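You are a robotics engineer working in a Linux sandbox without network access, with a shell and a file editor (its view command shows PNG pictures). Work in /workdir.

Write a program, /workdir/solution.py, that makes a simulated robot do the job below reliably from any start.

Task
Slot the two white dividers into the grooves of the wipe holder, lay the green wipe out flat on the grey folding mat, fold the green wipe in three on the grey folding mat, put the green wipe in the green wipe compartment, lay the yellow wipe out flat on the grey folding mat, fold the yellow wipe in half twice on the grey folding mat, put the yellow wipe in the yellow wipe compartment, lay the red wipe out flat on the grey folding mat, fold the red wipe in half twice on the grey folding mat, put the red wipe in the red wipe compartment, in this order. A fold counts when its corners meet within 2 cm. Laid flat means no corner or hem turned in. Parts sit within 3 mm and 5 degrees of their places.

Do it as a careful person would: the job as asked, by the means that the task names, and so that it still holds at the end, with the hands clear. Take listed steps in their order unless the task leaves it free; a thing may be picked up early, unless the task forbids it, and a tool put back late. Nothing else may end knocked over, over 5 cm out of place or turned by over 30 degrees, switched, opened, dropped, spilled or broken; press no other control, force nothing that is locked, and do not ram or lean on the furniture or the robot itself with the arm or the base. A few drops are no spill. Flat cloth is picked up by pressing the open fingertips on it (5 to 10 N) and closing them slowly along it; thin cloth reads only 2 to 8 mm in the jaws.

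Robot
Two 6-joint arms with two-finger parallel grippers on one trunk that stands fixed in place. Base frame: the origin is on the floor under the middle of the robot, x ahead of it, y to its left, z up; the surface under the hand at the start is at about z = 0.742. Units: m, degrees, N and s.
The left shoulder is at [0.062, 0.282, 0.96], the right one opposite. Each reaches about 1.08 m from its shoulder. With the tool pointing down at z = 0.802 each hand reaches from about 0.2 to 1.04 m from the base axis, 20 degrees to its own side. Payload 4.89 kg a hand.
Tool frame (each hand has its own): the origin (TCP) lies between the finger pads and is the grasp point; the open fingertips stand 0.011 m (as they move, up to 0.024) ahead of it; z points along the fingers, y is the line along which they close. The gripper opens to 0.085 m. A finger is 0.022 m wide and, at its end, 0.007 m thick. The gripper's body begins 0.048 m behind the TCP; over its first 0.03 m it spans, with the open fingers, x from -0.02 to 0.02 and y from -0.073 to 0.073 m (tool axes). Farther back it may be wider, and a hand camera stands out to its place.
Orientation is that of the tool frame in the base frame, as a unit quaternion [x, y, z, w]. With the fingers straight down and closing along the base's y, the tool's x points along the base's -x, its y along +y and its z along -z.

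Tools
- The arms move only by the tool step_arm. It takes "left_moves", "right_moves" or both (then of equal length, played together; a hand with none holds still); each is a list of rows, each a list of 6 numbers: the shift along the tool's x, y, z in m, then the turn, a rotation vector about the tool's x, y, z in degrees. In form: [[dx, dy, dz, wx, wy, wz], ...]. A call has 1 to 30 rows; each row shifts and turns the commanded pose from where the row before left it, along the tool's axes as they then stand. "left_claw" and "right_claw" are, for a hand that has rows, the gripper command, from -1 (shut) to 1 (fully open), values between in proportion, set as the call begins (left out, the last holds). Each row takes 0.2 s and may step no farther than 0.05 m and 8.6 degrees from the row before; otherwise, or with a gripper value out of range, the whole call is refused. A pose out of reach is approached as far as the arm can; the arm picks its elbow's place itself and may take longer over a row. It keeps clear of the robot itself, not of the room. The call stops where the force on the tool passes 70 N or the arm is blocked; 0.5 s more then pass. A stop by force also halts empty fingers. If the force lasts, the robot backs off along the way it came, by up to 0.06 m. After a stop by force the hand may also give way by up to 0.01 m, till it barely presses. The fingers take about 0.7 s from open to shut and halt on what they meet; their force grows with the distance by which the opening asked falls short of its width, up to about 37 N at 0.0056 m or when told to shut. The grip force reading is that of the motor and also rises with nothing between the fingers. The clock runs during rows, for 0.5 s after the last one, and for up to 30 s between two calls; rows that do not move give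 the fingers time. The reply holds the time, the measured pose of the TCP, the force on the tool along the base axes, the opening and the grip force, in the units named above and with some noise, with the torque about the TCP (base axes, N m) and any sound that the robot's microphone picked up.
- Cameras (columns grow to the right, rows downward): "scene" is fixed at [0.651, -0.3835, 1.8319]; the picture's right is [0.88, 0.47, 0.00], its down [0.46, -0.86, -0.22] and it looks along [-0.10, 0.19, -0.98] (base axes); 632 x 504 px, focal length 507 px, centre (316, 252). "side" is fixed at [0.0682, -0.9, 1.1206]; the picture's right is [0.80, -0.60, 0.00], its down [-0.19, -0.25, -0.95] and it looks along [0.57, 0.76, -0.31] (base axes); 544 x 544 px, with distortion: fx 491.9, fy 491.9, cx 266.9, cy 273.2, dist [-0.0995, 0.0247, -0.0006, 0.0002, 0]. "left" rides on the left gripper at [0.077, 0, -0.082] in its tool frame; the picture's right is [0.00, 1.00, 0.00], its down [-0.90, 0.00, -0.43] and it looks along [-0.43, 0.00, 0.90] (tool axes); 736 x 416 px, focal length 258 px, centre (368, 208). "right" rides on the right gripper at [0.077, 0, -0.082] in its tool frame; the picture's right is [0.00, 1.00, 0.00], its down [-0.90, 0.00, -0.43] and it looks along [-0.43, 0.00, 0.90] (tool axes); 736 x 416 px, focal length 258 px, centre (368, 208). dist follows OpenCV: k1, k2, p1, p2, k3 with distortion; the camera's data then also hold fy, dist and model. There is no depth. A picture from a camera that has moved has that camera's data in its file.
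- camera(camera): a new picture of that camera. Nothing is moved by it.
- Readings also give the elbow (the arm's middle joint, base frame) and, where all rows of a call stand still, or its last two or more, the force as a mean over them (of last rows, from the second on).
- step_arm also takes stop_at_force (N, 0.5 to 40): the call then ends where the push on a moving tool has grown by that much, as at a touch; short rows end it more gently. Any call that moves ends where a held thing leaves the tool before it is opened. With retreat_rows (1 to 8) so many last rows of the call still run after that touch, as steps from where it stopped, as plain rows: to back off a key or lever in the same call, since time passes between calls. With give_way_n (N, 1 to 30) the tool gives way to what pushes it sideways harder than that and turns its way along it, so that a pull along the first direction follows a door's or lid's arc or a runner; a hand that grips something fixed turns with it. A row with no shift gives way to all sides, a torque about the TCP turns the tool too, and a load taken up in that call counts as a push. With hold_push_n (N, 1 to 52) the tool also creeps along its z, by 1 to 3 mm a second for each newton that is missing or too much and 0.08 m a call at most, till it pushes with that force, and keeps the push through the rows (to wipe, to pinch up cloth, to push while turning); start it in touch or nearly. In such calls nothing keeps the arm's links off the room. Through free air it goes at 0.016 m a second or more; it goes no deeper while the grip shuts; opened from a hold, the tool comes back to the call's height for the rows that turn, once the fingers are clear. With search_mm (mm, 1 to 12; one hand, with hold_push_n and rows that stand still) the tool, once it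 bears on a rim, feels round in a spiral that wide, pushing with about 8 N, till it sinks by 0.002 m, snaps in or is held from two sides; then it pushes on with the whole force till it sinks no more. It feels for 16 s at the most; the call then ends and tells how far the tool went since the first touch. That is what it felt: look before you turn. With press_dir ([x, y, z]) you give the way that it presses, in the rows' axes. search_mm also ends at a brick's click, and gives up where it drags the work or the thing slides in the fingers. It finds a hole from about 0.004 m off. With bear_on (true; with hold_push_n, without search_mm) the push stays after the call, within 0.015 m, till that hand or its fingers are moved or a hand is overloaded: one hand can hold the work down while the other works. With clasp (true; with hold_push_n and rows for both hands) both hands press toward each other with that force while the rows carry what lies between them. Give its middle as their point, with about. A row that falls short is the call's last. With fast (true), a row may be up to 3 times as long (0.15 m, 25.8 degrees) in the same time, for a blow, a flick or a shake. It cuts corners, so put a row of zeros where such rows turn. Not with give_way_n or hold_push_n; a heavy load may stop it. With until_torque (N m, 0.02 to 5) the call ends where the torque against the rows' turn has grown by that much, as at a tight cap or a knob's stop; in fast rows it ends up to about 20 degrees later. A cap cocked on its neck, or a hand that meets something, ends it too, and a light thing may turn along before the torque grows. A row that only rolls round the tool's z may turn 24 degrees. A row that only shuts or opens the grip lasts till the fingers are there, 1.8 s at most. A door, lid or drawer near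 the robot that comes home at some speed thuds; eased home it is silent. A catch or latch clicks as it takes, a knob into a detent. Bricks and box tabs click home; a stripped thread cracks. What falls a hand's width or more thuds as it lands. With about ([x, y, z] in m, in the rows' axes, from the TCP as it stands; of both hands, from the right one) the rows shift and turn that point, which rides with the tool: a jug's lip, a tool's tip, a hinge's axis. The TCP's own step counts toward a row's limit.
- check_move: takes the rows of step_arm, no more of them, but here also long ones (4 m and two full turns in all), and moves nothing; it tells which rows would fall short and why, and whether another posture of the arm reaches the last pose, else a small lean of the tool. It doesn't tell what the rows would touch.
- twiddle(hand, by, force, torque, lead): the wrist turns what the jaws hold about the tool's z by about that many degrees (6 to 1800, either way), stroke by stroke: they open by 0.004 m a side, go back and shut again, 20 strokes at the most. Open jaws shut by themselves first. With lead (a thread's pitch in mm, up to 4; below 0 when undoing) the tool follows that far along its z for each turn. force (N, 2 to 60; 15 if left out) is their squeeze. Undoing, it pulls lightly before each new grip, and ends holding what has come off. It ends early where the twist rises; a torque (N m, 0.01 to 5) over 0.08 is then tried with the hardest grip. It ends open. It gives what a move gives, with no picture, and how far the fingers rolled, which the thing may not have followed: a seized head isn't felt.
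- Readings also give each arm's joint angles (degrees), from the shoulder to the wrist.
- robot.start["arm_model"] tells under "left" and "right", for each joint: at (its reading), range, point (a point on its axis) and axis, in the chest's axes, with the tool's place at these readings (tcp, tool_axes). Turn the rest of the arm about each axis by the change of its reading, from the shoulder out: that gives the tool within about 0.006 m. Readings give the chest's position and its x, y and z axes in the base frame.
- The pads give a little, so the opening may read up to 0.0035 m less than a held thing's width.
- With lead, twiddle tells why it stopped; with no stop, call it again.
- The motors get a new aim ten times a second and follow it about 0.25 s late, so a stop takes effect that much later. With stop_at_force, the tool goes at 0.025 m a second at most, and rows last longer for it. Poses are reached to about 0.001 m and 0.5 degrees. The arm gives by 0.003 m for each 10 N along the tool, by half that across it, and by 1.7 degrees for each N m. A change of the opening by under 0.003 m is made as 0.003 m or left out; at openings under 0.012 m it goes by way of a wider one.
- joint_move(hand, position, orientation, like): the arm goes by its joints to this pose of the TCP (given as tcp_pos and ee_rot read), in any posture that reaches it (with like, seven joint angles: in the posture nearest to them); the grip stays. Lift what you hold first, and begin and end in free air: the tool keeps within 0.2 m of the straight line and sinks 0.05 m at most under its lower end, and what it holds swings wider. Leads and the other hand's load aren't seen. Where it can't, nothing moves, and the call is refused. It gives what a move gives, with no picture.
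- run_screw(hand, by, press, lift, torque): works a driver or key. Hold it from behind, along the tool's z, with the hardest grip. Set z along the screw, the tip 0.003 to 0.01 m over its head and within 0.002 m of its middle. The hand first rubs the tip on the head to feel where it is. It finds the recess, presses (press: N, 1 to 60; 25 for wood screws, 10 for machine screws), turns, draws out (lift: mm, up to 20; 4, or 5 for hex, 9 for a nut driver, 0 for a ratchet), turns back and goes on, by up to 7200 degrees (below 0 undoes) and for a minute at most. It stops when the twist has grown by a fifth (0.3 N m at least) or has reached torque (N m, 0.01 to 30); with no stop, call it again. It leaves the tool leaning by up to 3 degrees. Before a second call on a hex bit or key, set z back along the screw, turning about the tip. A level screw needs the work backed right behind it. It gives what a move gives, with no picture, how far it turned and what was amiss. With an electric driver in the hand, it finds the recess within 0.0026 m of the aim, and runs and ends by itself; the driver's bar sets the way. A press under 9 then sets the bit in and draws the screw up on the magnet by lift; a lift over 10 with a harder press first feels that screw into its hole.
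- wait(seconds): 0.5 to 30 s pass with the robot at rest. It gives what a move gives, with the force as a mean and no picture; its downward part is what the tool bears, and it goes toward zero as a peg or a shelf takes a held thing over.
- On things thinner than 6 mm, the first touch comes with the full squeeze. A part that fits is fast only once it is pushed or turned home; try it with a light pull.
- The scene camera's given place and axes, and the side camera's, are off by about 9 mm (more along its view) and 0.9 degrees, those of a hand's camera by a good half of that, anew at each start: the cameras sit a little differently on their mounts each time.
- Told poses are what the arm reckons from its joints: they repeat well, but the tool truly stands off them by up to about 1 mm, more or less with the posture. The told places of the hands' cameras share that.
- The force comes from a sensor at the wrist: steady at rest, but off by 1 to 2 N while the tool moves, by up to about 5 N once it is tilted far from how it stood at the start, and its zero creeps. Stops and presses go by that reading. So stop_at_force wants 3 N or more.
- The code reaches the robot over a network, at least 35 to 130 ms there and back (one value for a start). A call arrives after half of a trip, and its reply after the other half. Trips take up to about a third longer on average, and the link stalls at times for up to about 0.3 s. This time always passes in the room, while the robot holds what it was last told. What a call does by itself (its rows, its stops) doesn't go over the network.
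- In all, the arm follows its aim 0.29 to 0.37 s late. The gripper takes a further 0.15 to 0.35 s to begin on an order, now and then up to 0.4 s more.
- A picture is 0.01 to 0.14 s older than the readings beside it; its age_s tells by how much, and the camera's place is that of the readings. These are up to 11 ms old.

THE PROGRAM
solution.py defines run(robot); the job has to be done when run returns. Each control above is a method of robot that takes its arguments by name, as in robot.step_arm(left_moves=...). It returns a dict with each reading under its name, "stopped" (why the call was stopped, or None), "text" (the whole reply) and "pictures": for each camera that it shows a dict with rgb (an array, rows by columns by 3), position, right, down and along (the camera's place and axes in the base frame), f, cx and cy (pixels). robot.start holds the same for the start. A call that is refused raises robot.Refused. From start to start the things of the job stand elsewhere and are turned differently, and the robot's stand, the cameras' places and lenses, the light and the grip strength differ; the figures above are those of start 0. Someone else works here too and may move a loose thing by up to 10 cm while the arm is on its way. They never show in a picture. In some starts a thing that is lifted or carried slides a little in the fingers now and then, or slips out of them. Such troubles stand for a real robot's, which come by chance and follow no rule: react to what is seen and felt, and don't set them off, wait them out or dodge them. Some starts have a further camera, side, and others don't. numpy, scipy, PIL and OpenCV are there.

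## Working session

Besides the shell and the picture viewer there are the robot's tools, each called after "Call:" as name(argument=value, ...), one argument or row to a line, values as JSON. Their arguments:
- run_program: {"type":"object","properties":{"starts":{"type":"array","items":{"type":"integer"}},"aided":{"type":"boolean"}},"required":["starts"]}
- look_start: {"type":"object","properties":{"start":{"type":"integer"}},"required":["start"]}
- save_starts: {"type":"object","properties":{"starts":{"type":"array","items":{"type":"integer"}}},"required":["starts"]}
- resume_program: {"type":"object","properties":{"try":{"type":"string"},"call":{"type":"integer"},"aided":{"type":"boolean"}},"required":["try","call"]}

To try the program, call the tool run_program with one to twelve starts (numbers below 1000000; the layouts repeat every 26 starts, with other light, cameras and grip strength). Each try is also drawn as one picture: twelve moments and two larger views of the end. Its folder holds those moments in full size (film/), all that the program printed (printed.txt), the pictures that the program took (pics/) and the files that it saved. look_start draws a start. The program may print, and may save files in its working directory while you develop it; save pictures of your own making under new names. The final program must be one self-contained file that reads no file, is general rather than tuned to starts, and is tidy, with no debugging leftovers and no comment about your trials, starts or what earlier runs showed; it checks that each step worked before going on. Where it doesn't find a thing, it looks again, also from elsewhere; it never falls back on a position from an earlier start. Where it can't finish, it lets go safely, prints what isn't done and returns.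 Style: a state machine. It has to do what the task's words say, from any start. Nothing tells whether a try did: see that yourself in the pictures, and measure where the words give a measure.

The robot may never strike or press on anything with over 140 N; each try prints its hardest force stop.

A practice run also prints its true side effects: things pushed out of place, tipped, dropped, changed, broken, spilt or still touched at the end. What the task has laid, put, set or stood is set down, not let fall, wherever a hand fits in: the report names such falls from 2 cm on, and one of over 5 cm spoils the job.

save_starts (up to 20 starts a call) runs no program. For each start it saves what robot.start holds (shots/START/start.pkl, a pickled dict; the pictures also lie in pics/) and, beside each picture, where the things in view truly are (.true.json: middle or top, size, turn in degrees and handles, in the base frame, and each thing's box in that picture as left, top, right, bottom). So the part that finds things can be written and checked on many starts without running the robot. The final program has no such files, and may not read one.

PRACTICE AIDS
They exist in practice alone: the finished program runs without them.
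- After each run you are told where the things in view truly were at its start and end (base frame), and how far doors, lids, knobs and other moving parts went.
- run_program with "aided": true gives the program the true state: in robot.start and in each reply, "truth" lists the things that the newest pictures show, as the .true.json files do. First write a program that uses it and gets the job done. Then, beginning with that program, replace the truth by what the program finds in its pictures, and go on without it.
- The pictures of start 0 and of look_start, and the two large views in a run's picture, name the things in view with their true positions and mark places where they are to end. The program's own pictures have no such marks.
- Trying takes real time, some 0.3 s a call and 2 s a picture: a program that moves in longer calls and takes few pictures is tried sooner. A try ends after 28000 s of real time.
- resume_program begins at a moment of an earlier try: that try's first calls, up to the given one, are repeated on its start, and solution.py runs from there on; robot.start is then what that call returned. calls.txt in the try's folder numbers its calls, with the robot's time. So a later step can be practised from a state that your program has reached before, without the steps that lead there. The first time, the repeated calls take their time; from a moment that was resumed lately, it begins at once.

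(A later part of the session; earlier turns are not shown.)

```bash
cd /workdir; cat src/h_cloth.py src/j_fold.py
```

```text
# ---------------------------------------------------------------- handling cloth

PLY = 0.001                 # thickness of one layer
BITE = 0.034                # how much cloth a pinch gathers
PINCH_OPENING = 0.039
PINCH_PUSH = 7.0
HELD = 0.0005               # the jaws read more than this with cloth between them
RELEASE_LEAN = 45.0         # a flap let go from fingers that lean so far falls forward and unrolls


def tip_shortfall(opening):
    """How far the fingertips stand back from their shut position at this opening."""
    return 0.0567 - np.sqrt(0.057 ** 2 - (opening / 2 - 0.006) ** 2)


def spreading_lean(apart):
    """Hands that work close together lean away from each other."""
    return float(np.interp(apart, (0.10, 0.23), (30.0, 0.0)))


@dataclass(frozen=True)
class Grip:
    """A pinch across an edge of a wipe. The inner finger stays where it is set down on the cloth;
    the outer one runs along the ground and gathers all layers against it."""
    edge: np.ndarray
    inward: np.ndarray
    yaw: float
    layers: int = 1
    lean: float = 0.0       # about the closing line, the fingers pointing along the yaw
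    ground: float = MAT_Z

    def pose(self, opening):
        """The hand tilts more as it shuts, so that the outer finger stays down."""
        gap = max(opening, 0.006)
        slope = max((self.layers + 1) * PLY / (PINCH_OPENING + FINGER), (self.layers > 1) * P['drop'] * self.layers * PLY / (gap + FINGER))
        height = self.ground + slope * (gap / 2 + FINGER) + 0.011 * abs(np.sin(np.radians(self.lean)))
        lean = np.degrees(np.arcsin(slope)) * self.inward + self.lean * toward(self.yaw)
        pose = Pose.with_tip(at(self.edge + (BITE - gap / 2) * self.inward, height), self.yaw, lean)
        return pose.shifted(tip_shortfall(opening) * pose.axes[:, 2])


class Cloth:
    """What the hands do with a wipe."""

    def __init__(self, cell):
        self.cell, self.arms = cell, cell.arms

    def fitted(self, hand, grip):
        """The grip, leaned as far as the arm's reach asks for; None if it is out of reach."""
        out = np.sign((grip.edge - self.arms.shoulder[hand][:2]) @ toward(grip.yaw))
        for extra in range(0, 31, 3):
            leaned = replace(grip, lean=grip.lean + out * extra)
            pose = leaned.pose(PINCH_OPENING)
            if min(self.arms.spare_reach(hand, p) for p in (pose, pose.raised(0.045))) > 0.01:
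                return leaned
            if out * grip.lean < 0:
                break
        return None

    def holds(self, hands):
        return all(self.arms.opening(h) > HELD for h in hands)

    def pinch(self, grips, colour, shape):
        """Takes hold of the wipe, after a last look whether it still lies as `shape` has it."""
        arms = self.arms
        grips = {h: self.fitted(h, grip) or grip for h, grip in grips.items()}
        poses = {h: grip.pose(PINCH_OPENING) for h, grip in grips.items()}
        goals = {h: self.cell.parked(h) for h in HANDS} | {h: pose.raised(0.045) for h, pose in poses.items()}
        self.cell.travel(goals, opening=PINCH_OPENING)
        if has_moved(self.cell.look(next(iter(grips))), colour, shape):
            raise StepFailed("the wipe has been moved")
        if arms.move({h: pose.raised(0.003) for h, pose in poses.items()}, step=0.022):
            raise StepFailed("a hand met something above the wipe")
        arms.grip(grips, None, rest=2, hold_push_n=PINCH_PUSH)
        thick = max(grip.layers for grip in grips.values()) > 2
        for opening in (0.031, 0.023, 0.016, 0.012, 0.0) if thick else (0.026, 0.013, 0.0):
            lift = {h: arms.aim[h].pos[2] - poses[h].pos[2] for h in grips}
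            poses = {h: grip.pose(opening) for h, grip in grips.items()}
            arms.move({h: poses[h].raised(lift[h]) for h in grips}, opening=opening, rest=int(thick), hold_push_n=PINCH_PUSH)
        if max(arms.opening(h) for h in grips) > 0.003:
            arms.grip(grips, 0.0)
        log('PINCH', [(h[0], g.layers, round(g.lean), arms.opening(h)) for h, g in grips.items()])  #DBG
        if not self.holds(grips):
            raise StepFailed("the pinch did not catch the wipe")

    def carry(self, paths, **options):
        """Leads the holding hands through their poses."""
        arms = self.arms
        stopped = arms.move({h: [arms.within_reach(h, p) for p in path] for h, path in paths.items()}, **options)
        if not self.holds(paths):
            raise StepFailed("the wipe slipped from the fingers")
        if stopped and "stop_at_force" not in options:
            raise StepFailed("a hand met something on its way")

    def smooth_off(self, ways, layers):
        """Lets go, and strokes the gathered edge flat with the hind finger."""
        arms, opening = self.arms, 0.05
        arms.grip(ways, opening)
        paths = {}
        for h, way in ways.items():
            here = arms.aim[h]
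            level = here.raised(MAT_Z + (layers + 3.5) * PLY - tip_shortfall(opening) - here.tip[2])
            reach = opening / 2 + BITE + 0.006
            paths[h] = [level, level.shifted(at(reach * way, 0.0)), level.shifted(at(reach * way, 0.05))]
        arms.move({h: [arms.within_reach(h, p, level=True) for p in path] for h, path in paths.items()}, step=0.014)

    def draw_out(self, hand):
        """Hangs the wipe from one hand and lays it out aslant across the mat."""
        mat, here = self.cell.mat, self.arms.aim[hand]
        start, end = mat.place((-0.15, -0.10)), mat.place((0.11, 0.15))
        way = unit(end - start)
        yaw = heading(way) - 90
        self.carry({hand: [Pose.with_tip(at(here.tip, MAT_Z + 0.32), here.yaw),
                           Pose.with_tip(at(start, MAT_Z + 0.39), yaw)]}, ease=4)
        self.carry({hand: [Pose.with_tip(at(start, MAT_Z + 0.33), yaw),
                           Pose.with_tip(at(end, MAT_Z + 0.010), yaw)]}, step=0.04, ease=4)
        self.smooth_off({hand: way}, 4)

    def spread(self):
        """Hangs the wipe taut between both hands and draws it over the table's edge onto the mat."""
        mat, arms = self.cell.mat, self.arms

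        def poses(width, lean, *places):
            middle = 0.012 + max(0.0, width / 2 - 0.13)
            yaws = {h: mat.turn - 90 * SIDE[h] for h in HANDS}
            return {h: [Pose.with_tip(at(mat.place((x, middle + SIDE[h] * width / 2)), MAT_Z + z), yaws[h],
                                      lean * toward(yaws[h])) for x, z in places] for h in HANDS}

        width = dist(arms.aim["left"].tip, arms.aim["right"].tip)
        lean = spreading_lean(width)
        paths = poses(width, lean, (-0.12, 0.30), (-0.215, 0.30))
        self.carry({h: [arms.aim[h].raised(0.10)] + paths[h] for h in HANDS}, ease=3)
        self.carry(poses(0.37, lean, (-0.215, 0.30)), step=0.01, stop_at_force=3)
        width = dist(arms.aim["left"].tip, arms.aim["right"].tip) - 0.006
        log('width', round(width, 3))  #DBG
        self.carry(poses(width, spreading_lean(width), (-0.215, 0.20), (-0.08, 0.12), (0.105, 0.006)), step=0.035, ease=4)
        self.smooth_off({h: toward(mat.turn) for h in HANDS}, 1)

    def stroke(self, hand, start, end):
        """Strokes just above the cloth with the shut fingers, which lays down what stands up."""
        yaw = wrap(heading(end - start) + 90, 180)
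        first, last = (Pose.with_tip(at(p, MAT_Z + 3.5 * PLY), yaw) for p in (start, end))
        path = [self.arms.within_reach(hand, p) for p in (first.raised(0.04), first, last, last.raised(0.04))]
        self.cell.travel({hand: path[0], OTHER[hand]: self.cell.parked(OTHER[hand])}, opening=0.0)
        self.arms.move({hand: path[1:]}, step=0.016)

    def flap_path(self, grip, target, lean):
        """The arc on which a pinched edge is turned over till it would lie flat on the target."""
        way = unit(target - grip.edge)
        start, end = grip.edge + BITE * grip.inward, target - BITE * way
        rise, low = 0.375 * dist(start, end), MAT_Z + (2 * grip.layers + 7) * PLY
        return [Pose.with_tip(at((start + end) / 2 - np.cos(a) * (end - start) / 2, low + rise * np.sin(a)), grip.yaw,
                              grip.lean * toward(grip.yaw) - lean * min(1.0, a / 2.4) * way)
                for a in np.linspace(0.0, np.pi, 9)[1:]]

    def release_lean(self, grips, targets):
        """The largest lean at the end of a flap's arc that the arms reach."""
        for lean in np.arange(RELEASE_LEAN, 0.0, -3.0):
            if all(self.arms.spare_reach(h, self.flap_path(grip, targets[h], lean)[-1]) > 0.04 for h, grip in grips.items()):
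                return lean
        return 0.0

    def turn_over(self, grips, targets):
        """Folds the pinched edge over onto the targets, and lets go there."""
        arms, lean, opening = self.arms, self.release_lean(grips, targets), 0.021
        log('lean', lean)  #DBG
        self.carry({h: self.flap_path(grip, targets[h], lean) for h, grip in grips.items()}, step=0.025)
        arms.move({h: arms.aim[h].raised(opening / 2 * np.sin(np.radians(lean))) for h in grips}, opening=opening, rest=1)
        ways = {h: unit(targets[h] - grip.edge) for h, grip in grips.items()}
        arms.move({h: [arms.aim[h].shifted(at(ahead * ways[h], up)) for ahead, up in ((0.025, 0.012), (0.035, 0.06))]
                   for h in grips}, step=0.015)

    def crease(self, hand, start, end, inward, layers):
        """Presses down the fold that runs from start to end."""
        arms, count = self.arms, int(np.ceil(dist(start, end) / 0.11))
        opening = dist(start, end) / (2 * count) - FINGER
        yaw = wrap(heading(inward), 180)
        for k in range(count):
            place = start + (k + 0.5) / count * (end - start) + (P['cover'] - 0.011) * inward
            pose = Pose.with_tip(at(place, MAT_Z + (layers - 3) * PLY - tip_shortfall(opening)), yaw)
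            above, pose = (arms.within_reach(hand, p, level=True) for p in (pose.raised(0.04), pose))
            if k == 0:
                self.cell.travel({hand: above, OTHER[hand]: self.cell.parked(OTHER[hand])}, opening=opening)
            else:
                arms.move({hand: above})
            arms.move({hand: pose}, stop_at_force=8)
            log('CREASE', round(1000 * (arms.measured(hand).tip[2] + tip_shortfall(opening) - MAT_Z), 1), arms.force(hand))  #DBG
            arms.move({hand: above})

    def lay_in(self, hand, grip, target, length):
        """Hangs a folded wipe of this length into a compartment and draws it flat onto the floor,
        till the pinched edge would lie on the target."""
        way, here, hanging = -grip.inward, self.arms.aim[hand].tip[:2], length - BITE
        foot = target - length * way

        def poses(*places):
            return {hand: [Pose.with_tip(at(place, z), grip.yaw) for place, z in places]}

        high = RIM_Z + hanging + 0.03
        self.carry(poses((here + 0.03 * way, MAT_Z + 0.08), (here + 0.06 * way, high), (foot + 0.07 * way, high)), step=0.03, ease=3)
        dbg_hang(self, hand, 'high')  #DBG
        self.carry(poses((foot + 0.07 * way, FLOOR_Z + hanging + 0.012)), step=0.02)
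        dbg_hang(self, hand, 'low')  #DBG
        self.carry(poses((foot + P['back'] * way, FLOOR_Z + hanging + 0.012)), step=0.02)
        dbg_hang(self, hand, 'back')  #DBG
        self.carry(poses(*[(foot + (P['back'] + (hanging - P['back']) * np.sin(a)) * way, FLOOR_Z + 0.007 + hanging * np.cos(a))
                           for a in np.linspace(0.0, np.pi / 2, 6)[1:]]), step=0.02)
        dbg_hang(self, hand, 'laid')  #DBG
        self.release({hand: way})

    def lift_in(self, grips, targets):
        """Carries a strip level between both hands and sets it down on the holder's floor."""
        paths = {}
        for h, grip in grips.items():
            there = replace(grip, edge=targets[h], ground=FLOOR_Z + 0.002).pose(0.0)
            paths[h] = [self.arms.aim[h].at_height(SEATED_TOP + 0.08), there.at_height(SEATED_TOP + 0.08), there]
        self.carry({h: path[:2] for h, path in paths.items()}, step=0.03, ease=3)
        dbg_hang(self, 'right', 'high')  #DBG
        self.carry({h: path[2:] for h, path in paths.items()}, step=0.02, ease=2)
        dbg_hang(self, 'right', 'laid')  #DBG
        self.release({h: -grip.inward for h, grip in grips.items()})

    def release(self, outward):
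        arms = self.arms
        arms.move({h: arms.aim[h].shifted(at(0.010 * way, 0.0)) for h, way in outward.items()}, opening=0.034, rest=1)
        arms.move({h: arms.within_reach(h, arms.aim[h].raised(0.08)) for h in outward}, step=0.02)

    def let_go(self):
        """Frees the hands after a mishap. A wipe that hangs from a hand is laid on the mat first."""
        arms = self.arms
        holding = [h for h in HANDS if HELD < arms.opening(h) < 0.02 and arms.aim[h].tip[2] > MAT_Z + 0.03]
        for hand in HANDS:
            if hand not in holding[:1] and arms.opening(hand) < 0.03:
                arms.grip([hand], PINCH_OPENING)
        if holding:
            hand, other = holding[0], OTHER[holding[0]]
            arms.move({other: arms.within_reach(other, arms.aim[other].shifted((0.0, 0.06 * SIDE[other], 0.06)))})
            self.cell.travel({other: self.cell.parked(other)})
            self.draw_out(hand)


# ---------------------------------------------------------------- folding and putting away

# A wipe's size along the mat's x and y, as shares of its side: flat, folded once and folded twice.
IN_THREE = ((1.0, 1.0), (2 / 3, 1.0), (1 / 3, 1.0))
IN_HALF_TWICE = ((1.0, 1.0), (1 / 2, 1.0), (1 / 2, 1 / 2))
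FOLDS = {"green": IN_THREE, "yellow": IN_HALF_TWICE, "red": IN_HALF_TWICE}


class Folder:
    """Folds a wipe that lies flat on the mat and puts it in its compartment."""

    def __init__(self, cell, cloth, colour):
        self.cell, self.cloth, self.colour = cell, cloth, colour
        self.side = WIPE_SIDE
        self.hems_far = True        # whether the first fold has laid the hems on the far side

    def has_size(self, sheet, folds, frame):
        """Whether the outline is that of the wipe after so many true folds."""
        excess = sheet.size_in(frame) - self.side * np.array(FOLDS[self.colour][folds])[:, None]
        log('SIZE', folds, (1000 * excess).round().tolist(), 'miss', (1000 * sheet.missing).round(), 'dent', (1000 * sheet.dents).round())  #DBG
        return -0.02 < excess.min() and excess.max() < 0.025 and sheet.missing.max() < 0.025 and sheet.dents.max() < 0.015

    def edge_grips(self, left, right, inward, layers, inset):
        """Grips for both hands on the edge between two corners."""
        along = unit(right - left)
        inward = perp(along) * np.sign(perp(along) @ inward)
        lean = spreading_lean(dist(left, right) - 2 * inset)
        grips = {"left": Grip(left + inset * along, inward, wrap(heading(along)), layers, lean),
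                 "right": Grip(right - inset * along, inward, wrap(heading(-along)), layers, lean)}
        return {h: self.cloth.fitted(h, grip) or grip for h, grip in grips.items()}

    def plan_across(self, sheet, from_near, share, beyond):
        """Grips and targets that bring the near or the far hem over this share of the wipe."""
        near_right, far_right, far_left, near_left = sheet.in_frame(self.cell.mat)
        hem, opposite = np.array([near_left, near_right]), np.array([far_left, far_right])
        if not from_near:
            hem, opposite = opposite, hem
        way = unit((opposite - hem).sum(axis=0))
        left, right = hem + share * (opposite - hem) + beyond * way
        grips = self.edge_grips(*hem, way, 1, P['inset'])
        half = dist(grips["left"].edge, grips["right"].edge) / 2 * unit(left - right)
        return grips, {h: (left + right) / 2 + SIDE[h] * half for h in HANDS}

    def plan_sideways(self, sheet):
        """The left hand's grip and target that bring the right end of a halved wipe onto the left end."""
        near_right, far_right, far_left, near_left = sheet.in_frame(self.cell.mat)
        right, left = unit(far_right - near_right), unit(far_left - near_left)
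        if self.hems_far:
            edge, target = far_right - P['second'] * right, far_left - (P['second'] + P['aside']) * left
        else:
            edge, target = near_right + P['second'] * right, near_left + (P['second'] + P['aside']) * left
        grip = Grip(edge, perp(right), heading(right), 2)
        return {"left": self.cloth.fitted("left", grip) or grip}, {"left": target + P['beyond2'] * perp(left)}

    def fold(self, sheet, folds):
        """Makes the fold that comes after so many folds."""
        if folds == 0:
            self.side = sheet.sides.mean()
        if FOLDS[self.colour] is IN_THREE:
            plan = self.plan_across(sheet, False, 2 / 3, P['beyond1'] - 0.004) if folds == 0 else self.plan_across(sheet, True, 1.0, P['beyond3'])
        elif folds == 0:
            plans = [self.plan_across(sheet, from_near, 1.0, P['beyond1']) for from_near in (True, False)]
            self.hems_far = self.cloth.release_lean(*plans[0]) >= self.cloth.release_lean(*plans[1]) - 3
            plan = plans[0 if self.hems_far else 1]
        else:
            plan = self.plan_sideways(sheet)
        self.cloth.pinch(plan[0], self.colour, sheet.shape)
        dbg_fold(self.cell, self.colour, 'pinched')  #DBG
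        self.require_layers(plan[0])
        self.cloth.turn_over(*plan)

    def require_layers(self, grips):
        for hand, grip in grips.items():
            if self.cell.arms.opening(hand) < (grip.layers - 1) * P['least'] * PLY:
                raise StepFailed("the pinch did not catch all layers")

    def crease(self, sheet, folds):
        """Presses down the fold that was made last."""
        near_right, far_right, far_left, near_left = sheet.in_frame(self.cell.mat)
        if FOLDS[self.colour] is IN_THREE:
            hand, layers, (start, end) = "left", folds + 1, (far_right, far_left) if folds == 1 else (near_right, near_left)
        elif folds == 1:
            hand, layers, (start, end) = "left", 2, (near_right, near_left) if self.hems_far else (far_right, far_left)
        else:
            hand, layers, (start, end) = "left", 4, (near_right, far_right)
        inward = perp(unit(end - start))
        self.cloth.crease(hand, start, end, inward * np.sign(inward @ (sheet.middle - start)), layers)

    def stow(self, sheet):
        """Takes up the wipe where all its layers hold together, and lays it in its compartment."""
        near_right, far_right, far_left, near_left = sheet.in_frame(self.cell.mat)
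        if FOLDS[self.colour] is IN_THREE:
            ends = {"left": (near_left + far_left) / 2, "right": (near_right + far_right) / 2}
            leftward = unit(ends["left"] - ends["right"])
            grips = {h: Grip(ends[h], -SIDE[h] * leftward, heading(leftward) - 90, 3) for h in HANDS}
        else:
            along = unit(far_right - near_right)
            edge = (near_right + far_right) / 2 + (P['spine'] if self.hems_far else -P['spine']) * along
            grips = {"right": Grip(edge, perp(along), heading(along), 4)}
        lying = Frame(sheet.middle, heading(far_right + far_left - near_right - near_left))
        stowed = self.compartment()
        self.cloth.pinch(grips, self.colour, sheet.shape)
        dbg_fold(self.cell, self.colour, 'pinched')  #DBG
        self.require_layers(grips)
        turn = wrap(stowed.turn - lying.turn)
        targets = {h: stowed.place(lying.local(g.edge)) for h, g in grips.items()}
        grips = {h: replace(g, inward=toward(heading(g.inward) + turn), yaw=g.yaw + turn) for h, g in grips.items()}
        if len(grips) == 2:
            self.cloth.lift_in(grips, targets)
        else:
            self.cloth.lay_in("right", grips["right"], targets["right"], sheet.size_in(self.cell.mat)[1].mean())

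    def compartment(self):
        return Frame(self.cell.holder.place(LABELS[self.colour]), self.cell.holder.turn)

    def is_stowed(self):
        """Whether the wipe lies folded within the walls of its compartment."""
        place = self.compartment()
        view = self.cell.look_at("right", place.origin, 0.30)
        dbg_fold(self.cell, self.colour, 'STOWED')  #DBG
        shape, whole = wipe_shape(view, self.colour, self.cell.holder, place.origin, 0.25, FLOOR_Z + 0.005)
        if not whole:
            return False
        beyond = (np.abs(place.local(shape.points)) - COMPARTMENT_HALF[self.colour]).max()
        log('BEYOND', round(1000 * beyond), (1000 * place.local(shape.middle)).round())  #DBG
        return self.has_size(Sheet(shape), 2, place) and beyond < 0.008
```

```bash
cd /workdir; cat src/i_flat.py src/k_job.py src/g_shape.py
```

```text
# ---------------------------------------------------------------- laying a wipe out flat

KEEP_OUT_MIDDLE, KEEP_OUT_HALF = (0.035, 0.0), (0.215, 0.176)       # the holder with the dividers' rack


class Sheet:
    """A wipe's outline, compared with the quadrilateral that its sides make."""

    def __init__(self, shape):
        self.shape, self.corners = shape, shape.frame_corners()
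        following = np.roll(self.corners, -1, axis=0)
        self.sides = np.linalg.norm(following - self.corners, axis=1)
        self.middle = self.corners.mean(axis=0)
        self.missing = np.array([-shape.depth(c) for c in self.corners])
        self.dents = np.array([max(-shape.depth(a + t * (b - a)) for t in np.linspace(0.15, 0.85, 15))
                               for a, b in zip(self.corners, following)])
        diagonals = np.linalg.norm(self.corners[:2] - self.corners[2:], axis=1)
        self.skew = abs(diagonals[0] - diagonals[1])

    def is_open(self):
        return self.sides.min() > 0.85 * WIPE_SIDE and np.ptp(self.sides) < 0.025 and self.dents.max() < 0.015

    def is_flat(self):
        return (self.is_open() and np.ptp(self.sides) < 0.014 and self.skew < 0.02
                and self.dents.max() < 0.007 and self.missing.max() < 0.010)

    def is_square_to(self, frame):
        return abs(wrap(heading(self.corners[1] - self.corners[0]) - frame.turn, 90)) < 12

    def size_in(self, frame):
        """The lengths of the right and the left side, and those of the near and the far side."""
        near_right, far_right, far_left, near_left = self.in_frame(frame)
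        return np.array([(dist(near_right, far_right), dist(near_left, far_left)),
                         (dist(near_right, near_left), dist(far_right, far_left))])

    def in_frame(self, frame):
        """The corners in the order near right, far right, far left, near left."""
        first = np.argmin(frame.local(self.corners).sum(axis=1))
        return np.roll(self.corners, -first, axis=0)


def squareness(corner):
    """From 0 to 1: how much a corner of the outline looks like one of the wipe's own."""
    angle = np.exp(-0.5 * ((corner.angle - 90) / 9) ** 2)
    sharp = np.exp(-0.5 * (max(0.0, corner.blunt - 0.004) / 0.005) ** 2)
    return float(angle * sharp * np.interp(min(corner.lengths), (0.0, 0.05), (0.3, 1.0)))


@dataclass(frozen=True)
class Hold:
    """A place on the outline where a hand may pinch; `along` is the way of the edge there."""
    point: np.ndarray
    inward: np.ndarray
    along: np.ndarray


def edge_hold(shape, index):
    return Hold(shape.points[index], shape.inward(index), perp(shape.inward(index)))


def corner_hold(corner, side, distance=None):
    along = corner.edges[side]
    return Hold(corner.point + (P['hold'] if distance is None else distance) * along, perp(along) * (1, -1)[side], along)


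def pair_grips(first, second, mat):
    """Shares two holds out to the hands, so that spreading turns the wipe over where it can."""
    options = []
    for left, right in ((first, second), (second, first)):
        line = wrap(heading(left.point - right.point) - mat.turn - 90)
        turned_over = sum(np.sign(cross(hold.inward, left.point - right.point)) for hold in (left, right))
        options.append((abs(line) - 12 * turned_over, left, right, line))
    _, left, right, line = min(options, key=lambda option: option[0])
    lean, grips = spreading_lean(dist(left.point, right.point)), {}
    for h, hold in (("left", left), ("right", right)):
        facing = mat.turn + line - 90 * SIDE[h]
        grips[h] = Grip(hold.point, hold.inward, facing + wrap(heading(hold.along) - facing, 180), lean=lean)
    return grips


def spreading_choices(shape, mat):
    """Pairs of holds by which the wipe may be spread, each with a score."""
    corners = [c for c in shape.corners() if squareness(c) > 0.15]
    for k, a in enumerate(corners):
        for b in corners[:k]:
            way, apart = unit(b.point - a.point), dist(a.point, b.point)
            if apart < WIPE_SIDE + 0.025:
                sides = [int(np.argmax([edge @ w for edge in c.edges])) for c, w in ((a, way), (b, -way))]
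                facing = min(a.edges[sides[0]] @ way, -b.edges[sides[1]] @ way)
                score = squareness(a) * squareness(b) * np.interp(facing, (-0.3, 0.9), (0.4, 1.0))
                yield score * (1.0 if sides[0] != sides[1] else 0.7), corner_hold(a, sides[0]), corner_hold(b, sides[1])
        for side, length in enumerate(a.lengths):
            length = min(length, WIPE_SIDE)
            yield (0.45 * squareness(a) * length / WIPE_SIDE, corner_hold(a, side),
                   corner_hold(a, side, length - 0.025))
        for index in range(0, len(shape.points), 15):
            hold = edge_hold(shape, index)
            way, apart = unit(hold.point - a.point), dist(hold.point, a.point)
            side = int(np.argmax([edge @ way for edge in a.edges]))
            if apart < WIPE_SIDE and abs(hold.along @ way) > 0.5 and shape.depth(hold.point + BITE * hold.inward) > 0.008:
                yield 0.1 * squareness(a) * apart / WIPE_SIDE, corner_hold(a, side), hold


def hanging_choices(shape):
    """Holds by which one hand may take up the wipe: score, hold and the layers to reckon with."""
    for corner in shape.corners():
        if corner.angle > 60 and corner.blunt < 0.012:
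            for side, length in enumerate(corner.lengths):
                yield (0.4 + squareness(corner)) * np.interp(length, (0.0, 0.1), (0.7, 1.0)), corner_hold(corner, side, 0.03), 2
    for index in range(0, len(shape.points), 20):
        hold = edge_hold(shape, index)
        outlying = dist(hold.point, shape.middle) / WIPE_SIDE
        if shape.depth(hold.point + BITE * hold.inward) > 0.008:
            yield 0.4 * outlying, hold, 2
        for depth in (0.04, 0.07):
            middle = hold.point + depth * hold.inward
            if shape.depth(middle) > 0.025:
                for way in (hold.inward, hold.along):
                    yield 0.1 * outlying / (1 + 20 * depth), Hold(middle - BITE / 2 * way, way, perp(way)), 0


class Flattener:
    """Lays a crumpled wipe out on the mat, by hanging it from one hand or spreading it between two."""

    def __init__(self, cell, cloth, colour):
        self.cell, self.cloth, self.colour = cell, cloth, colour
        self.chance = np.random.default_rng(0)
        self.missed = []        # where pinches failed since the wipe was last lifted
        self.areas = []         # of the outlines from which it was spread

    def is_stuck(self, shape):
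        """Spreading does not open a wipe whose layers come up together."""
        return len(self.areas) >= 3 and max(*self.areas[-2:], shape.area) < 1.1 * self.areas[-3]

    def placed(self, hand, grip):
        """The grip, set on the ground under it; None where the hand does not fit or reach."""
        holder, middle = self.cell.holder, grip.edge + 0.4 * BITE * grip.inward
        across = Frame(middle, heading(grip.inward))
        hand_corners = holder.local(across.place(rectangle((0.0, 0.0), (0.052, 0.024))))
        if self.cell.mat.local(across.place(rectangle((0.0, 0.0), (0.027, 0.011))))[:, 0].min() < -MAT_HALF[0] - 0.018:
            return None
        if (np.abs(hand_corners - KEEP_OUT_MIDDLE) - KEEP_OUT_HALF).max(axis=1).min() > 0.0:
            return self.cloth.fitted(hand, grip)
        for colour, half in COMPARTMENT_HALF.items():
            if np.all(np.abs(hand_corners - LABELS[colour]) < half):
                return self.cloth.fitted(hand, replace(grip, ground=FLOOR_Z))
        return None

    def best(self, choices):
        """The best choice of grips that the hands can make; chance keeps it from going round in circles."""
        def worth(choice):
            score, grips = choice
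            misses = sum(dist(grip.edge, place) < 0.025 for grip in grips.values() for place in self.missed)
            return score * self.chance.uniform(0.85, 1.15) * 0.4 ** misses

        for score, grips in sorted(choices, key=worth, reverse=True):
            grips = {h: self.placed(h, grip) for h, grip in grips.items()}
            if all(grips.values()):
                log('CHOICE', round(score, 2), [(h[0], self.cell.mat.local(g.edge).round(3), round(g.yaw), g.layers) for h, g in grips.items()])  #DBG
                return grips
        return None

    def take(self, grips, shape):
        self.missed += [grip.edge for grip in grips.values()]
        self.cloth.pinch(grips, self.colour, shape)
        self.missed = []

    def spreading_grips(self, shape):
        choices = []
        for score, first, second in spreading_choices(shape, self.cell.mat):
            if dist(first.point, second.point) > 0.11:
                grips = pair_grips(first, second, self.cell.mat)
                line = grips["left"].edge - grips["right"].edge
                turned_over = sum(np.sign(cross(grip.inward, line)) for grip in grips.values())
                choices.append((score * (0.8 + 0.1 * turned_over), grips))
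        return self.best(choices)

    def spread(self, shape, grips):
        self.take(grips, shape)
        self.areas.append(shape.area)
        self.cloth.spread()

    def draw_out(self, shape):
        choices, top_layer_only = [], self.is_stuck(shape)
        for score, hold, layers in hanging_choices(shape):
            for hand in HANDS:
                azimuth = heading(hold.point - self.cell.arms.shoulder[hand][:2])
                grip = Grip(hold.point, hold.inward, azimuth + wrap(heading(hold.along) - azimuth, 180), layers)
                weight = 1.0 if SIDE[hand] * (self.cell.mat.local(hold.point)[1] + 0.1) > 0 else 0.3
                choices.append((score * weight * (0.01 if top_layer_only and layers else 1.0), {hand: grip}))
        grips = self.best(choices)
        if grips is None:
            raise StepFailed("no hand can get at the wipe")
        self.take(grips, shape)
        self.areas = []
        self.cloth.draw_out(*grips)

    def stroke_corners(self, sheet):
        for corner, missing in zip(sheet.corners, sheet.missing):
            if missing > 0.007:
                way = unit(corner - sheet.middle)
                hand = "left" if self.cell.mat.local(corner)[1] > 0 else "right"
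                self.cloth.stroke(hand, corner - (2 * missing + 0.035) * way, corner + 0.008 * way)


# ---------------------------------------------------------------- the job

class State(Enum):
    SURVEY = auto()
    CHECK_SLOT = auto()
    TAKE_DIVIDER = auto()
    SLOT_DIVIDER = auto()
    INSPECT_WIPE = auto()
    DRAW_OUT = auto()
    SPREAD = auto()
    STROKE = auto()
    FOLD = auto()
    STOW = auto()
    CHECK_STOWED = auto()
    DONE = auto()
    GIVE_UP = auto()


# How often a state may be entered for one divider or wipe, and where to go on when it fails.
LIMITS = {State.SURVEY: (3, State.SURVEY),
          State.CHECK_SLOT: (10, State.CHECK_SLOT),
          State.TAKE_DIVIDER: (6, State.CHECK_SLOT),
          State.SLOT_DIVIDER: (6, State.CHECK_SLOT),
          State.INSPECT_WIPE: (P['looks'], State.INSPECT_WIPE),
          State.DRAW_OUT: (15, State.INSPECT_WIPE),
          State.SPREAD: (25, State.INSPECT_WIPE),
          State.STROKE: (12, State.INSPECT_WIPE),
          State.FOLD: (14, State.INSPECT_WIPE),
          State.STOW: (8, State.INSPECT_WIPE),
          State.CHECK_STOWED: (8, State.CHECK_STOWED)}


class Job:
    """The state machine. Each state's method does one step and returns the next state."""

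    def __init__(self, robot):
        self.cell = Cell(robot)
        self.cloth, self.dividers = Cloth(self.cell), Dividers(self.cell)
        self.slots, self.colours = list(range(len(SLOTS))), list(FOLDS)
        self.visits = Counter()
        self.previous = None
        self.flattener = self.folder = self.sheet = self.grips = None
        self.folds = 0

    def run(self, state=State.SURVEY):
        while state in LIMITS:
            limit, on_failure = LIMITS[state]
            self.visits[state] += 1
            if self.visits[state] > limit:
                break
            log('STATE', state.name, self.colours[:1], round(self.cell.arms.reading['t']))  #DBG
            try:
                following = getattr(self, state.name.lower())()
            except (StepFailed, self.cell.robot.Refused) as failure:
                print(f"{state.name.lower().replace('_', ' ')}: {failure}")
                log('FAILED', failure)  #DBG
                self.free_hands()
                following = on_failure
            self.previous, state = state, following
        self.finish()

    def free_hands(self):
        try:
            if self.slots:
                self.dividers.let_go()
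            else:
                self.cloth.let_go()
        except (StepFailed, self.cell.robot.Refused) as failure:
            print(f"letting go: {failure}")

    def finish(self):
        self.free_hands()
        try:
            self.cell.travel({h: self.cell.parked(h) for h in HANDS})
        except (StepFailed, self.cell.robot.Refused) as failure:
            print(f"parking: {failure}")
        left_over = [f"divider {k + 1}" for k in self.slots] + [f"the {colour} wipe" for colour in self.colours]
        print("Not done: " + ", ".join(left_over) if left_over else "Done.")
        log('END', left_over, round(self.cell.arms.reading['t']))  #DBG

    def next_thing(self):
        self.visits.clear()
        if self.slots:
            return State.TAKE_DIVIDER
        if not self.colours:
            return State.DONE
        self.flattener = Flattener(self.cell, self.cloth, self.colours[0])
        self.folder = Folder(self.cell, self.cloth, self.colours[0])
        self.folds = 0
        return State.INSPECT_WIPE

    def survey(self):
        self.cell.survey()
        return self.next_thing()

    def take_divider(self):
        self.dividers.pick(self.dividers.locate())
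        return State.SLOT_DIVIDER

    def slot_divider(self):
        self.dividers.insert(self.slots[0])
        return State.CHECK_SLOT

    def check_slot(self):
        if not self.dividers.is_seated(self.slots[0]):
            return State.TAKE_DIVIDER
        self.slots.pop(0)
        return self.next_thing()

    def find_wipe(self):
        """The wipe's outline: over the mat first, then all over the table, and from close by."""
        cell, colour = self.cell, self.colours[0]
        for hand, place in (("left", (0.0, 0.0)), ("left", (0.1, 0.3)), ("right", (0.05, -0.35)), ("left", (0.3, 0.0))):
            view = cell.look_at(hand, cell.mat.place(place), 0.45)
            shape, whole = wipe_shape(view, colour, cell.holder, cell.mat.origin)
            if whole and dist(shape.middle, cell.mat.origin) < 0.15:
                return shape
            shape, _ = wipe_shape(view, colour, cell.holder, cell.mat.place((0.15, 0.0)), 0.6)
            if shape:
                hand = "left" if cell.mat.local(shape.middle)[1] > -0.1 else "right"
                view = cell.look_at(hand, shape.middle, 0.36, heading(shape.middle - cell.arms.shoulder[hand][:2]))
                shape, _ = wipe_shape(view, colour, cell.holder, shape.middle, 0.3)
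                if shape:
                    return shape
        raise StepFailed(f"the {colour} wipe was not found")

    def inspect_wipe(self):
        mat, shape = self.cell.mat, self.find_wipe()
        dbg_fold(self.cell, self.colours[0], f'look{self.folds}')  #DBG
        sheet = self.sheet = Sheet(shape)
        on_mat = np.all(np.abs(mat.local(shape.points)) < np.add(MAT_HALF, 0.004))
        while self.folds and not self.folder.has_size(sheet, self.folds, mat):
            self.folds = self.folds - 1 if self.previous is State.FOLD else 0
        if self.folds:
            return State.FOLD if self.folds == 1 else State.STOW
        log('SHEET', (1000 * sheet.sides).round(), 'miss', (1000 * sheet.missing).round(), 'dent', (1000 * sheet.dents).round(), round(1000 * sheet.skew), on_mat)  #DBG
        if sheet.is_flat() and on_mat and sheet.is_square_to(mat):
            return State.FOLD
        if sheet.is_open() and on_mat and 0.010 <= sheet.missing.max() < 0.035 and self.previous is not State.STROKE:
            return State.STROKE
        if dist(shape.middle, mat.origin) > 0.2 or self.flattener.is_stuck(shape):
            return State.DRAW_OUT
        self.grips = self.flattener.spreading_grips(shape)
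        return State.SPREAD if self.grips else State.DRAW_OUT

    def draw_out(self):
        self.flattener.draw_out(self.sheet.shape)
        return State.INSPECT_WIPE

    def spread(self):
        self.flattener.spread(self.sheet.shape, self.grips)
        return State.INSPECT_WIPE

    def stroke(self):
        self.flattener.stroke_corners(self.sheet)
        return State.INSPECT_WIPE

    def fold(self):
        self.folds += 1
        self.folder.fold(self.sheet, self.folds - 1)
        return State.INSPECT_WIPE

    def stow(self):
        self.folder.stow(self.sheet)
        return State.CHECK_STOWED

    def check_stowed(self):
        if not self.folder.is_stowed() and P['redo']:
            self.folds = 0
            return State.INSPECT_WIPE
        self.colours.pop(0)
        return self.next_thing()


def run(robot):
    Job(robot).run()

# ---------------------------------------------------------------- the outline of a wipe

WIPE_SIDE = 0.275


@dataclass
class Corner:
    """A point of an outline where two straight stretches meet."""
    point: np.ndarray
    edges: tuple            # unit vectors along the two stretches, away from the point
    lengths: tuple          # how far each of them stays straight
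    angle: float
    blunt: float            # how far the outline stays behind the point


def line_through(points):
    middle = points.mean(axis=0)
    along = np.linalg.svd(points - middle, full_matrices=False)[2][0]
    return middle, along * np.sign(along @ (points[-1] - points[0]))


def meeting(first, second):
    (p, u), (q, v) = first, second
    return p + u * cross(q - p, v) / cross(u, v)


class Shape:
    """The outline of a wipe on the table, anticlockwise, with a point every millimetre."""

    def __init__(self, outline):
        outline = ndimage.gaussian_filter1d(np.asarray(outline, float), 1.5, axis=0, mode="wrap")
        if cv2.contourArea(outline.astype(np.float32), oriented=True) < 0:
            outline = outline[::-1]
        loop = np.vstack([outline, outline[:1]])
        run = np.r_[0.0, np.cumsum(np.linalg.norm(np.diff(loop, axis=0), axis=1))]
        steps = np.arange(0.0, run[-1], 0.001)
        self.points = np.c_[np.interp(steps, run, loop[:, 0]), np.interp(steps, run, loop[:, 1])]
        self._millimetres = (1000 * self.points).astype(np.float32)
        moments = cv2.moments(self._millimetres)
        self.area = moments["m00"] * 1e-6
        self.middle = np.array([moments["m10"], moments["m01"]]) / moments["m00"] / 1000

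    def depth(self, point):
        """How far the point is inside the outline; below zero it is outside."""
        return cv2.pointPolygonTest(self._millimetres, tuple(1000.0 * np.asarray(point[:2])), True) / 1000

    def stretch(self, index, first, last):
        """The points from `first` to `last` millimetres on from a point; negative counts backward."""
        way = 1 if last >= first else -1
        return self.points[(index + np.arange(first, last + way, way)) % len(self.points)]

    def inward(self, index, span=12):
        ends = self.stretch(index, -span, span)
        return perp(unit(ends[-1] - ends[0]))

    def corners(self):
        before = self.points - np.roll(self.points, 20, axis=0)
        after = np.roll(self.points, -20, axis=0) - self.points
        bend = np.degrees(np.arctan2(cross(before.T, after.T), (before * after).sum(axis=1)))
        peaks = np.flatnonzero((bend > 35) & (bend == ndimage.maximum_filter1d(bend, 41, mode="wrap")))
        corners = []
        for index in peaks:
            lines = [line_through(self.stretch(index, 10 * way, 50 * way)) for way in (1, -1)]
            angle = np.degrees(np.arccos(np.clip(lines[0][1] @ lines[1][1], -1, 1)))
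            if 25 < angle < 140:
                point = meeting(*lines)
                reaches = [self._straight(index, way, point) for way in (1, -1)]
                corners.append(Corner(point, tuple(line[1] for line in lines), tuple(reaches), angle, -self.depth(point)))
        return corners

    def frame_corners(self):
        """The corners, anticlockwise, of the quadrilateral that the middle parts of four sides make."""
        corners = cv2.boxPoints(cv2.minAreaRect(self._millimetres)) / 1000.0
        if cross(corners[1] - corners[0], corners[2] - corners[1]) < 0:
            corners = corners[::-1]
        for band in (0.03, 0.012):
            lines = []
            for a, b in zip(corners, np.roll(corners, -1, axis=0)):
                along, aside = (self.points - a) @ unit(b - a) / dist(a, b), cross(unit(b - a), (self.points - a).T)
                chosen = np.flatnonzero((np.abs(along - 0.5) < 0.36) & (np.abs(aside) < band))
                lines.append(line_through(self.points[chosen]) if len(chosen) > 20 else (a, unit(b - a)))
            corners = np.array([meeting(lines[k - 1], lines[k]) for k in range(4)])
        return corners

    def _straight(self, index, way, start):
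        length = 0.0
        for last in range(30, 300, 5):
            points = self.stretch(index, 8 * way, last * way)
            sway = cross(unit(points[-1] - start), (points - start).T)
            if np.abs(sway).max() > 0.004 + 0.02 * last / 1000:
                break
            length = dist(points[-1], start)
        return length


def wipe_mask(top, colour):
    smooth = cv2.GaussianBlur(top.rgb, (0, 0), 0.001 / top.cell)
    return colour_mask(smooth, colour, {"green": 0.2, "yellow": 0.36, "red": 0.3}[colour]) & top.seen


def wipe_shape(view, colour, holder, near, half=0.36, z=MAT_Z):
    """The outline of a wipe, and whether all of it is in view; or (None, False)."""
    top = TopView(view, near, half, z, cell=CELL if half < 0.4 else 2 * CELL)
    speck = 0.0021 / top.cell
    mask = opened(closed(opened(wipe_mask(top, colour), speck), 2 * speck), speck)
    label = top.covered_by(Frame(holder.place(LABELS[colour]), holder.turn), np.add(LABEL_HALF, 0.012))
    for outline in outlines(mask)[:3]:
        if (filled(outline, mask.shape) & ~label).sum() * top.cell ** 2 > 0.003:
            border = grown(~np.pad(top.seen, 1), 3)[1:-1, 1:-1]
            cut = border[outline[:, 1].astype(int), outline[:, 0].astype(int)].mean()
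            return Shape(top.to_table(outline)), cut < 0.01
    return None, False


def has_moved(view, colour, shape):
    """Whether a close picture shows bare ground where the wipe was."""
    top = TopView(view, shape.middle, 0.25, cell=0.003)
    inside = ~grown(~filled(top.to_pixels(shape.points), top.seen.shape), 5) & ~grown(~top.seen, 6)
    inside &= np.linalg.norm(top.grid[..., :2] - view.position[:2], axis=-1) < 0.16
    bare = inside & ~wipe_mask(top, colour)
    log('moved?', int(inside.sum()), int(bare.sum()))  #DBG
    return bare.sum() > max(60, 0.15 * inside.sum())
```

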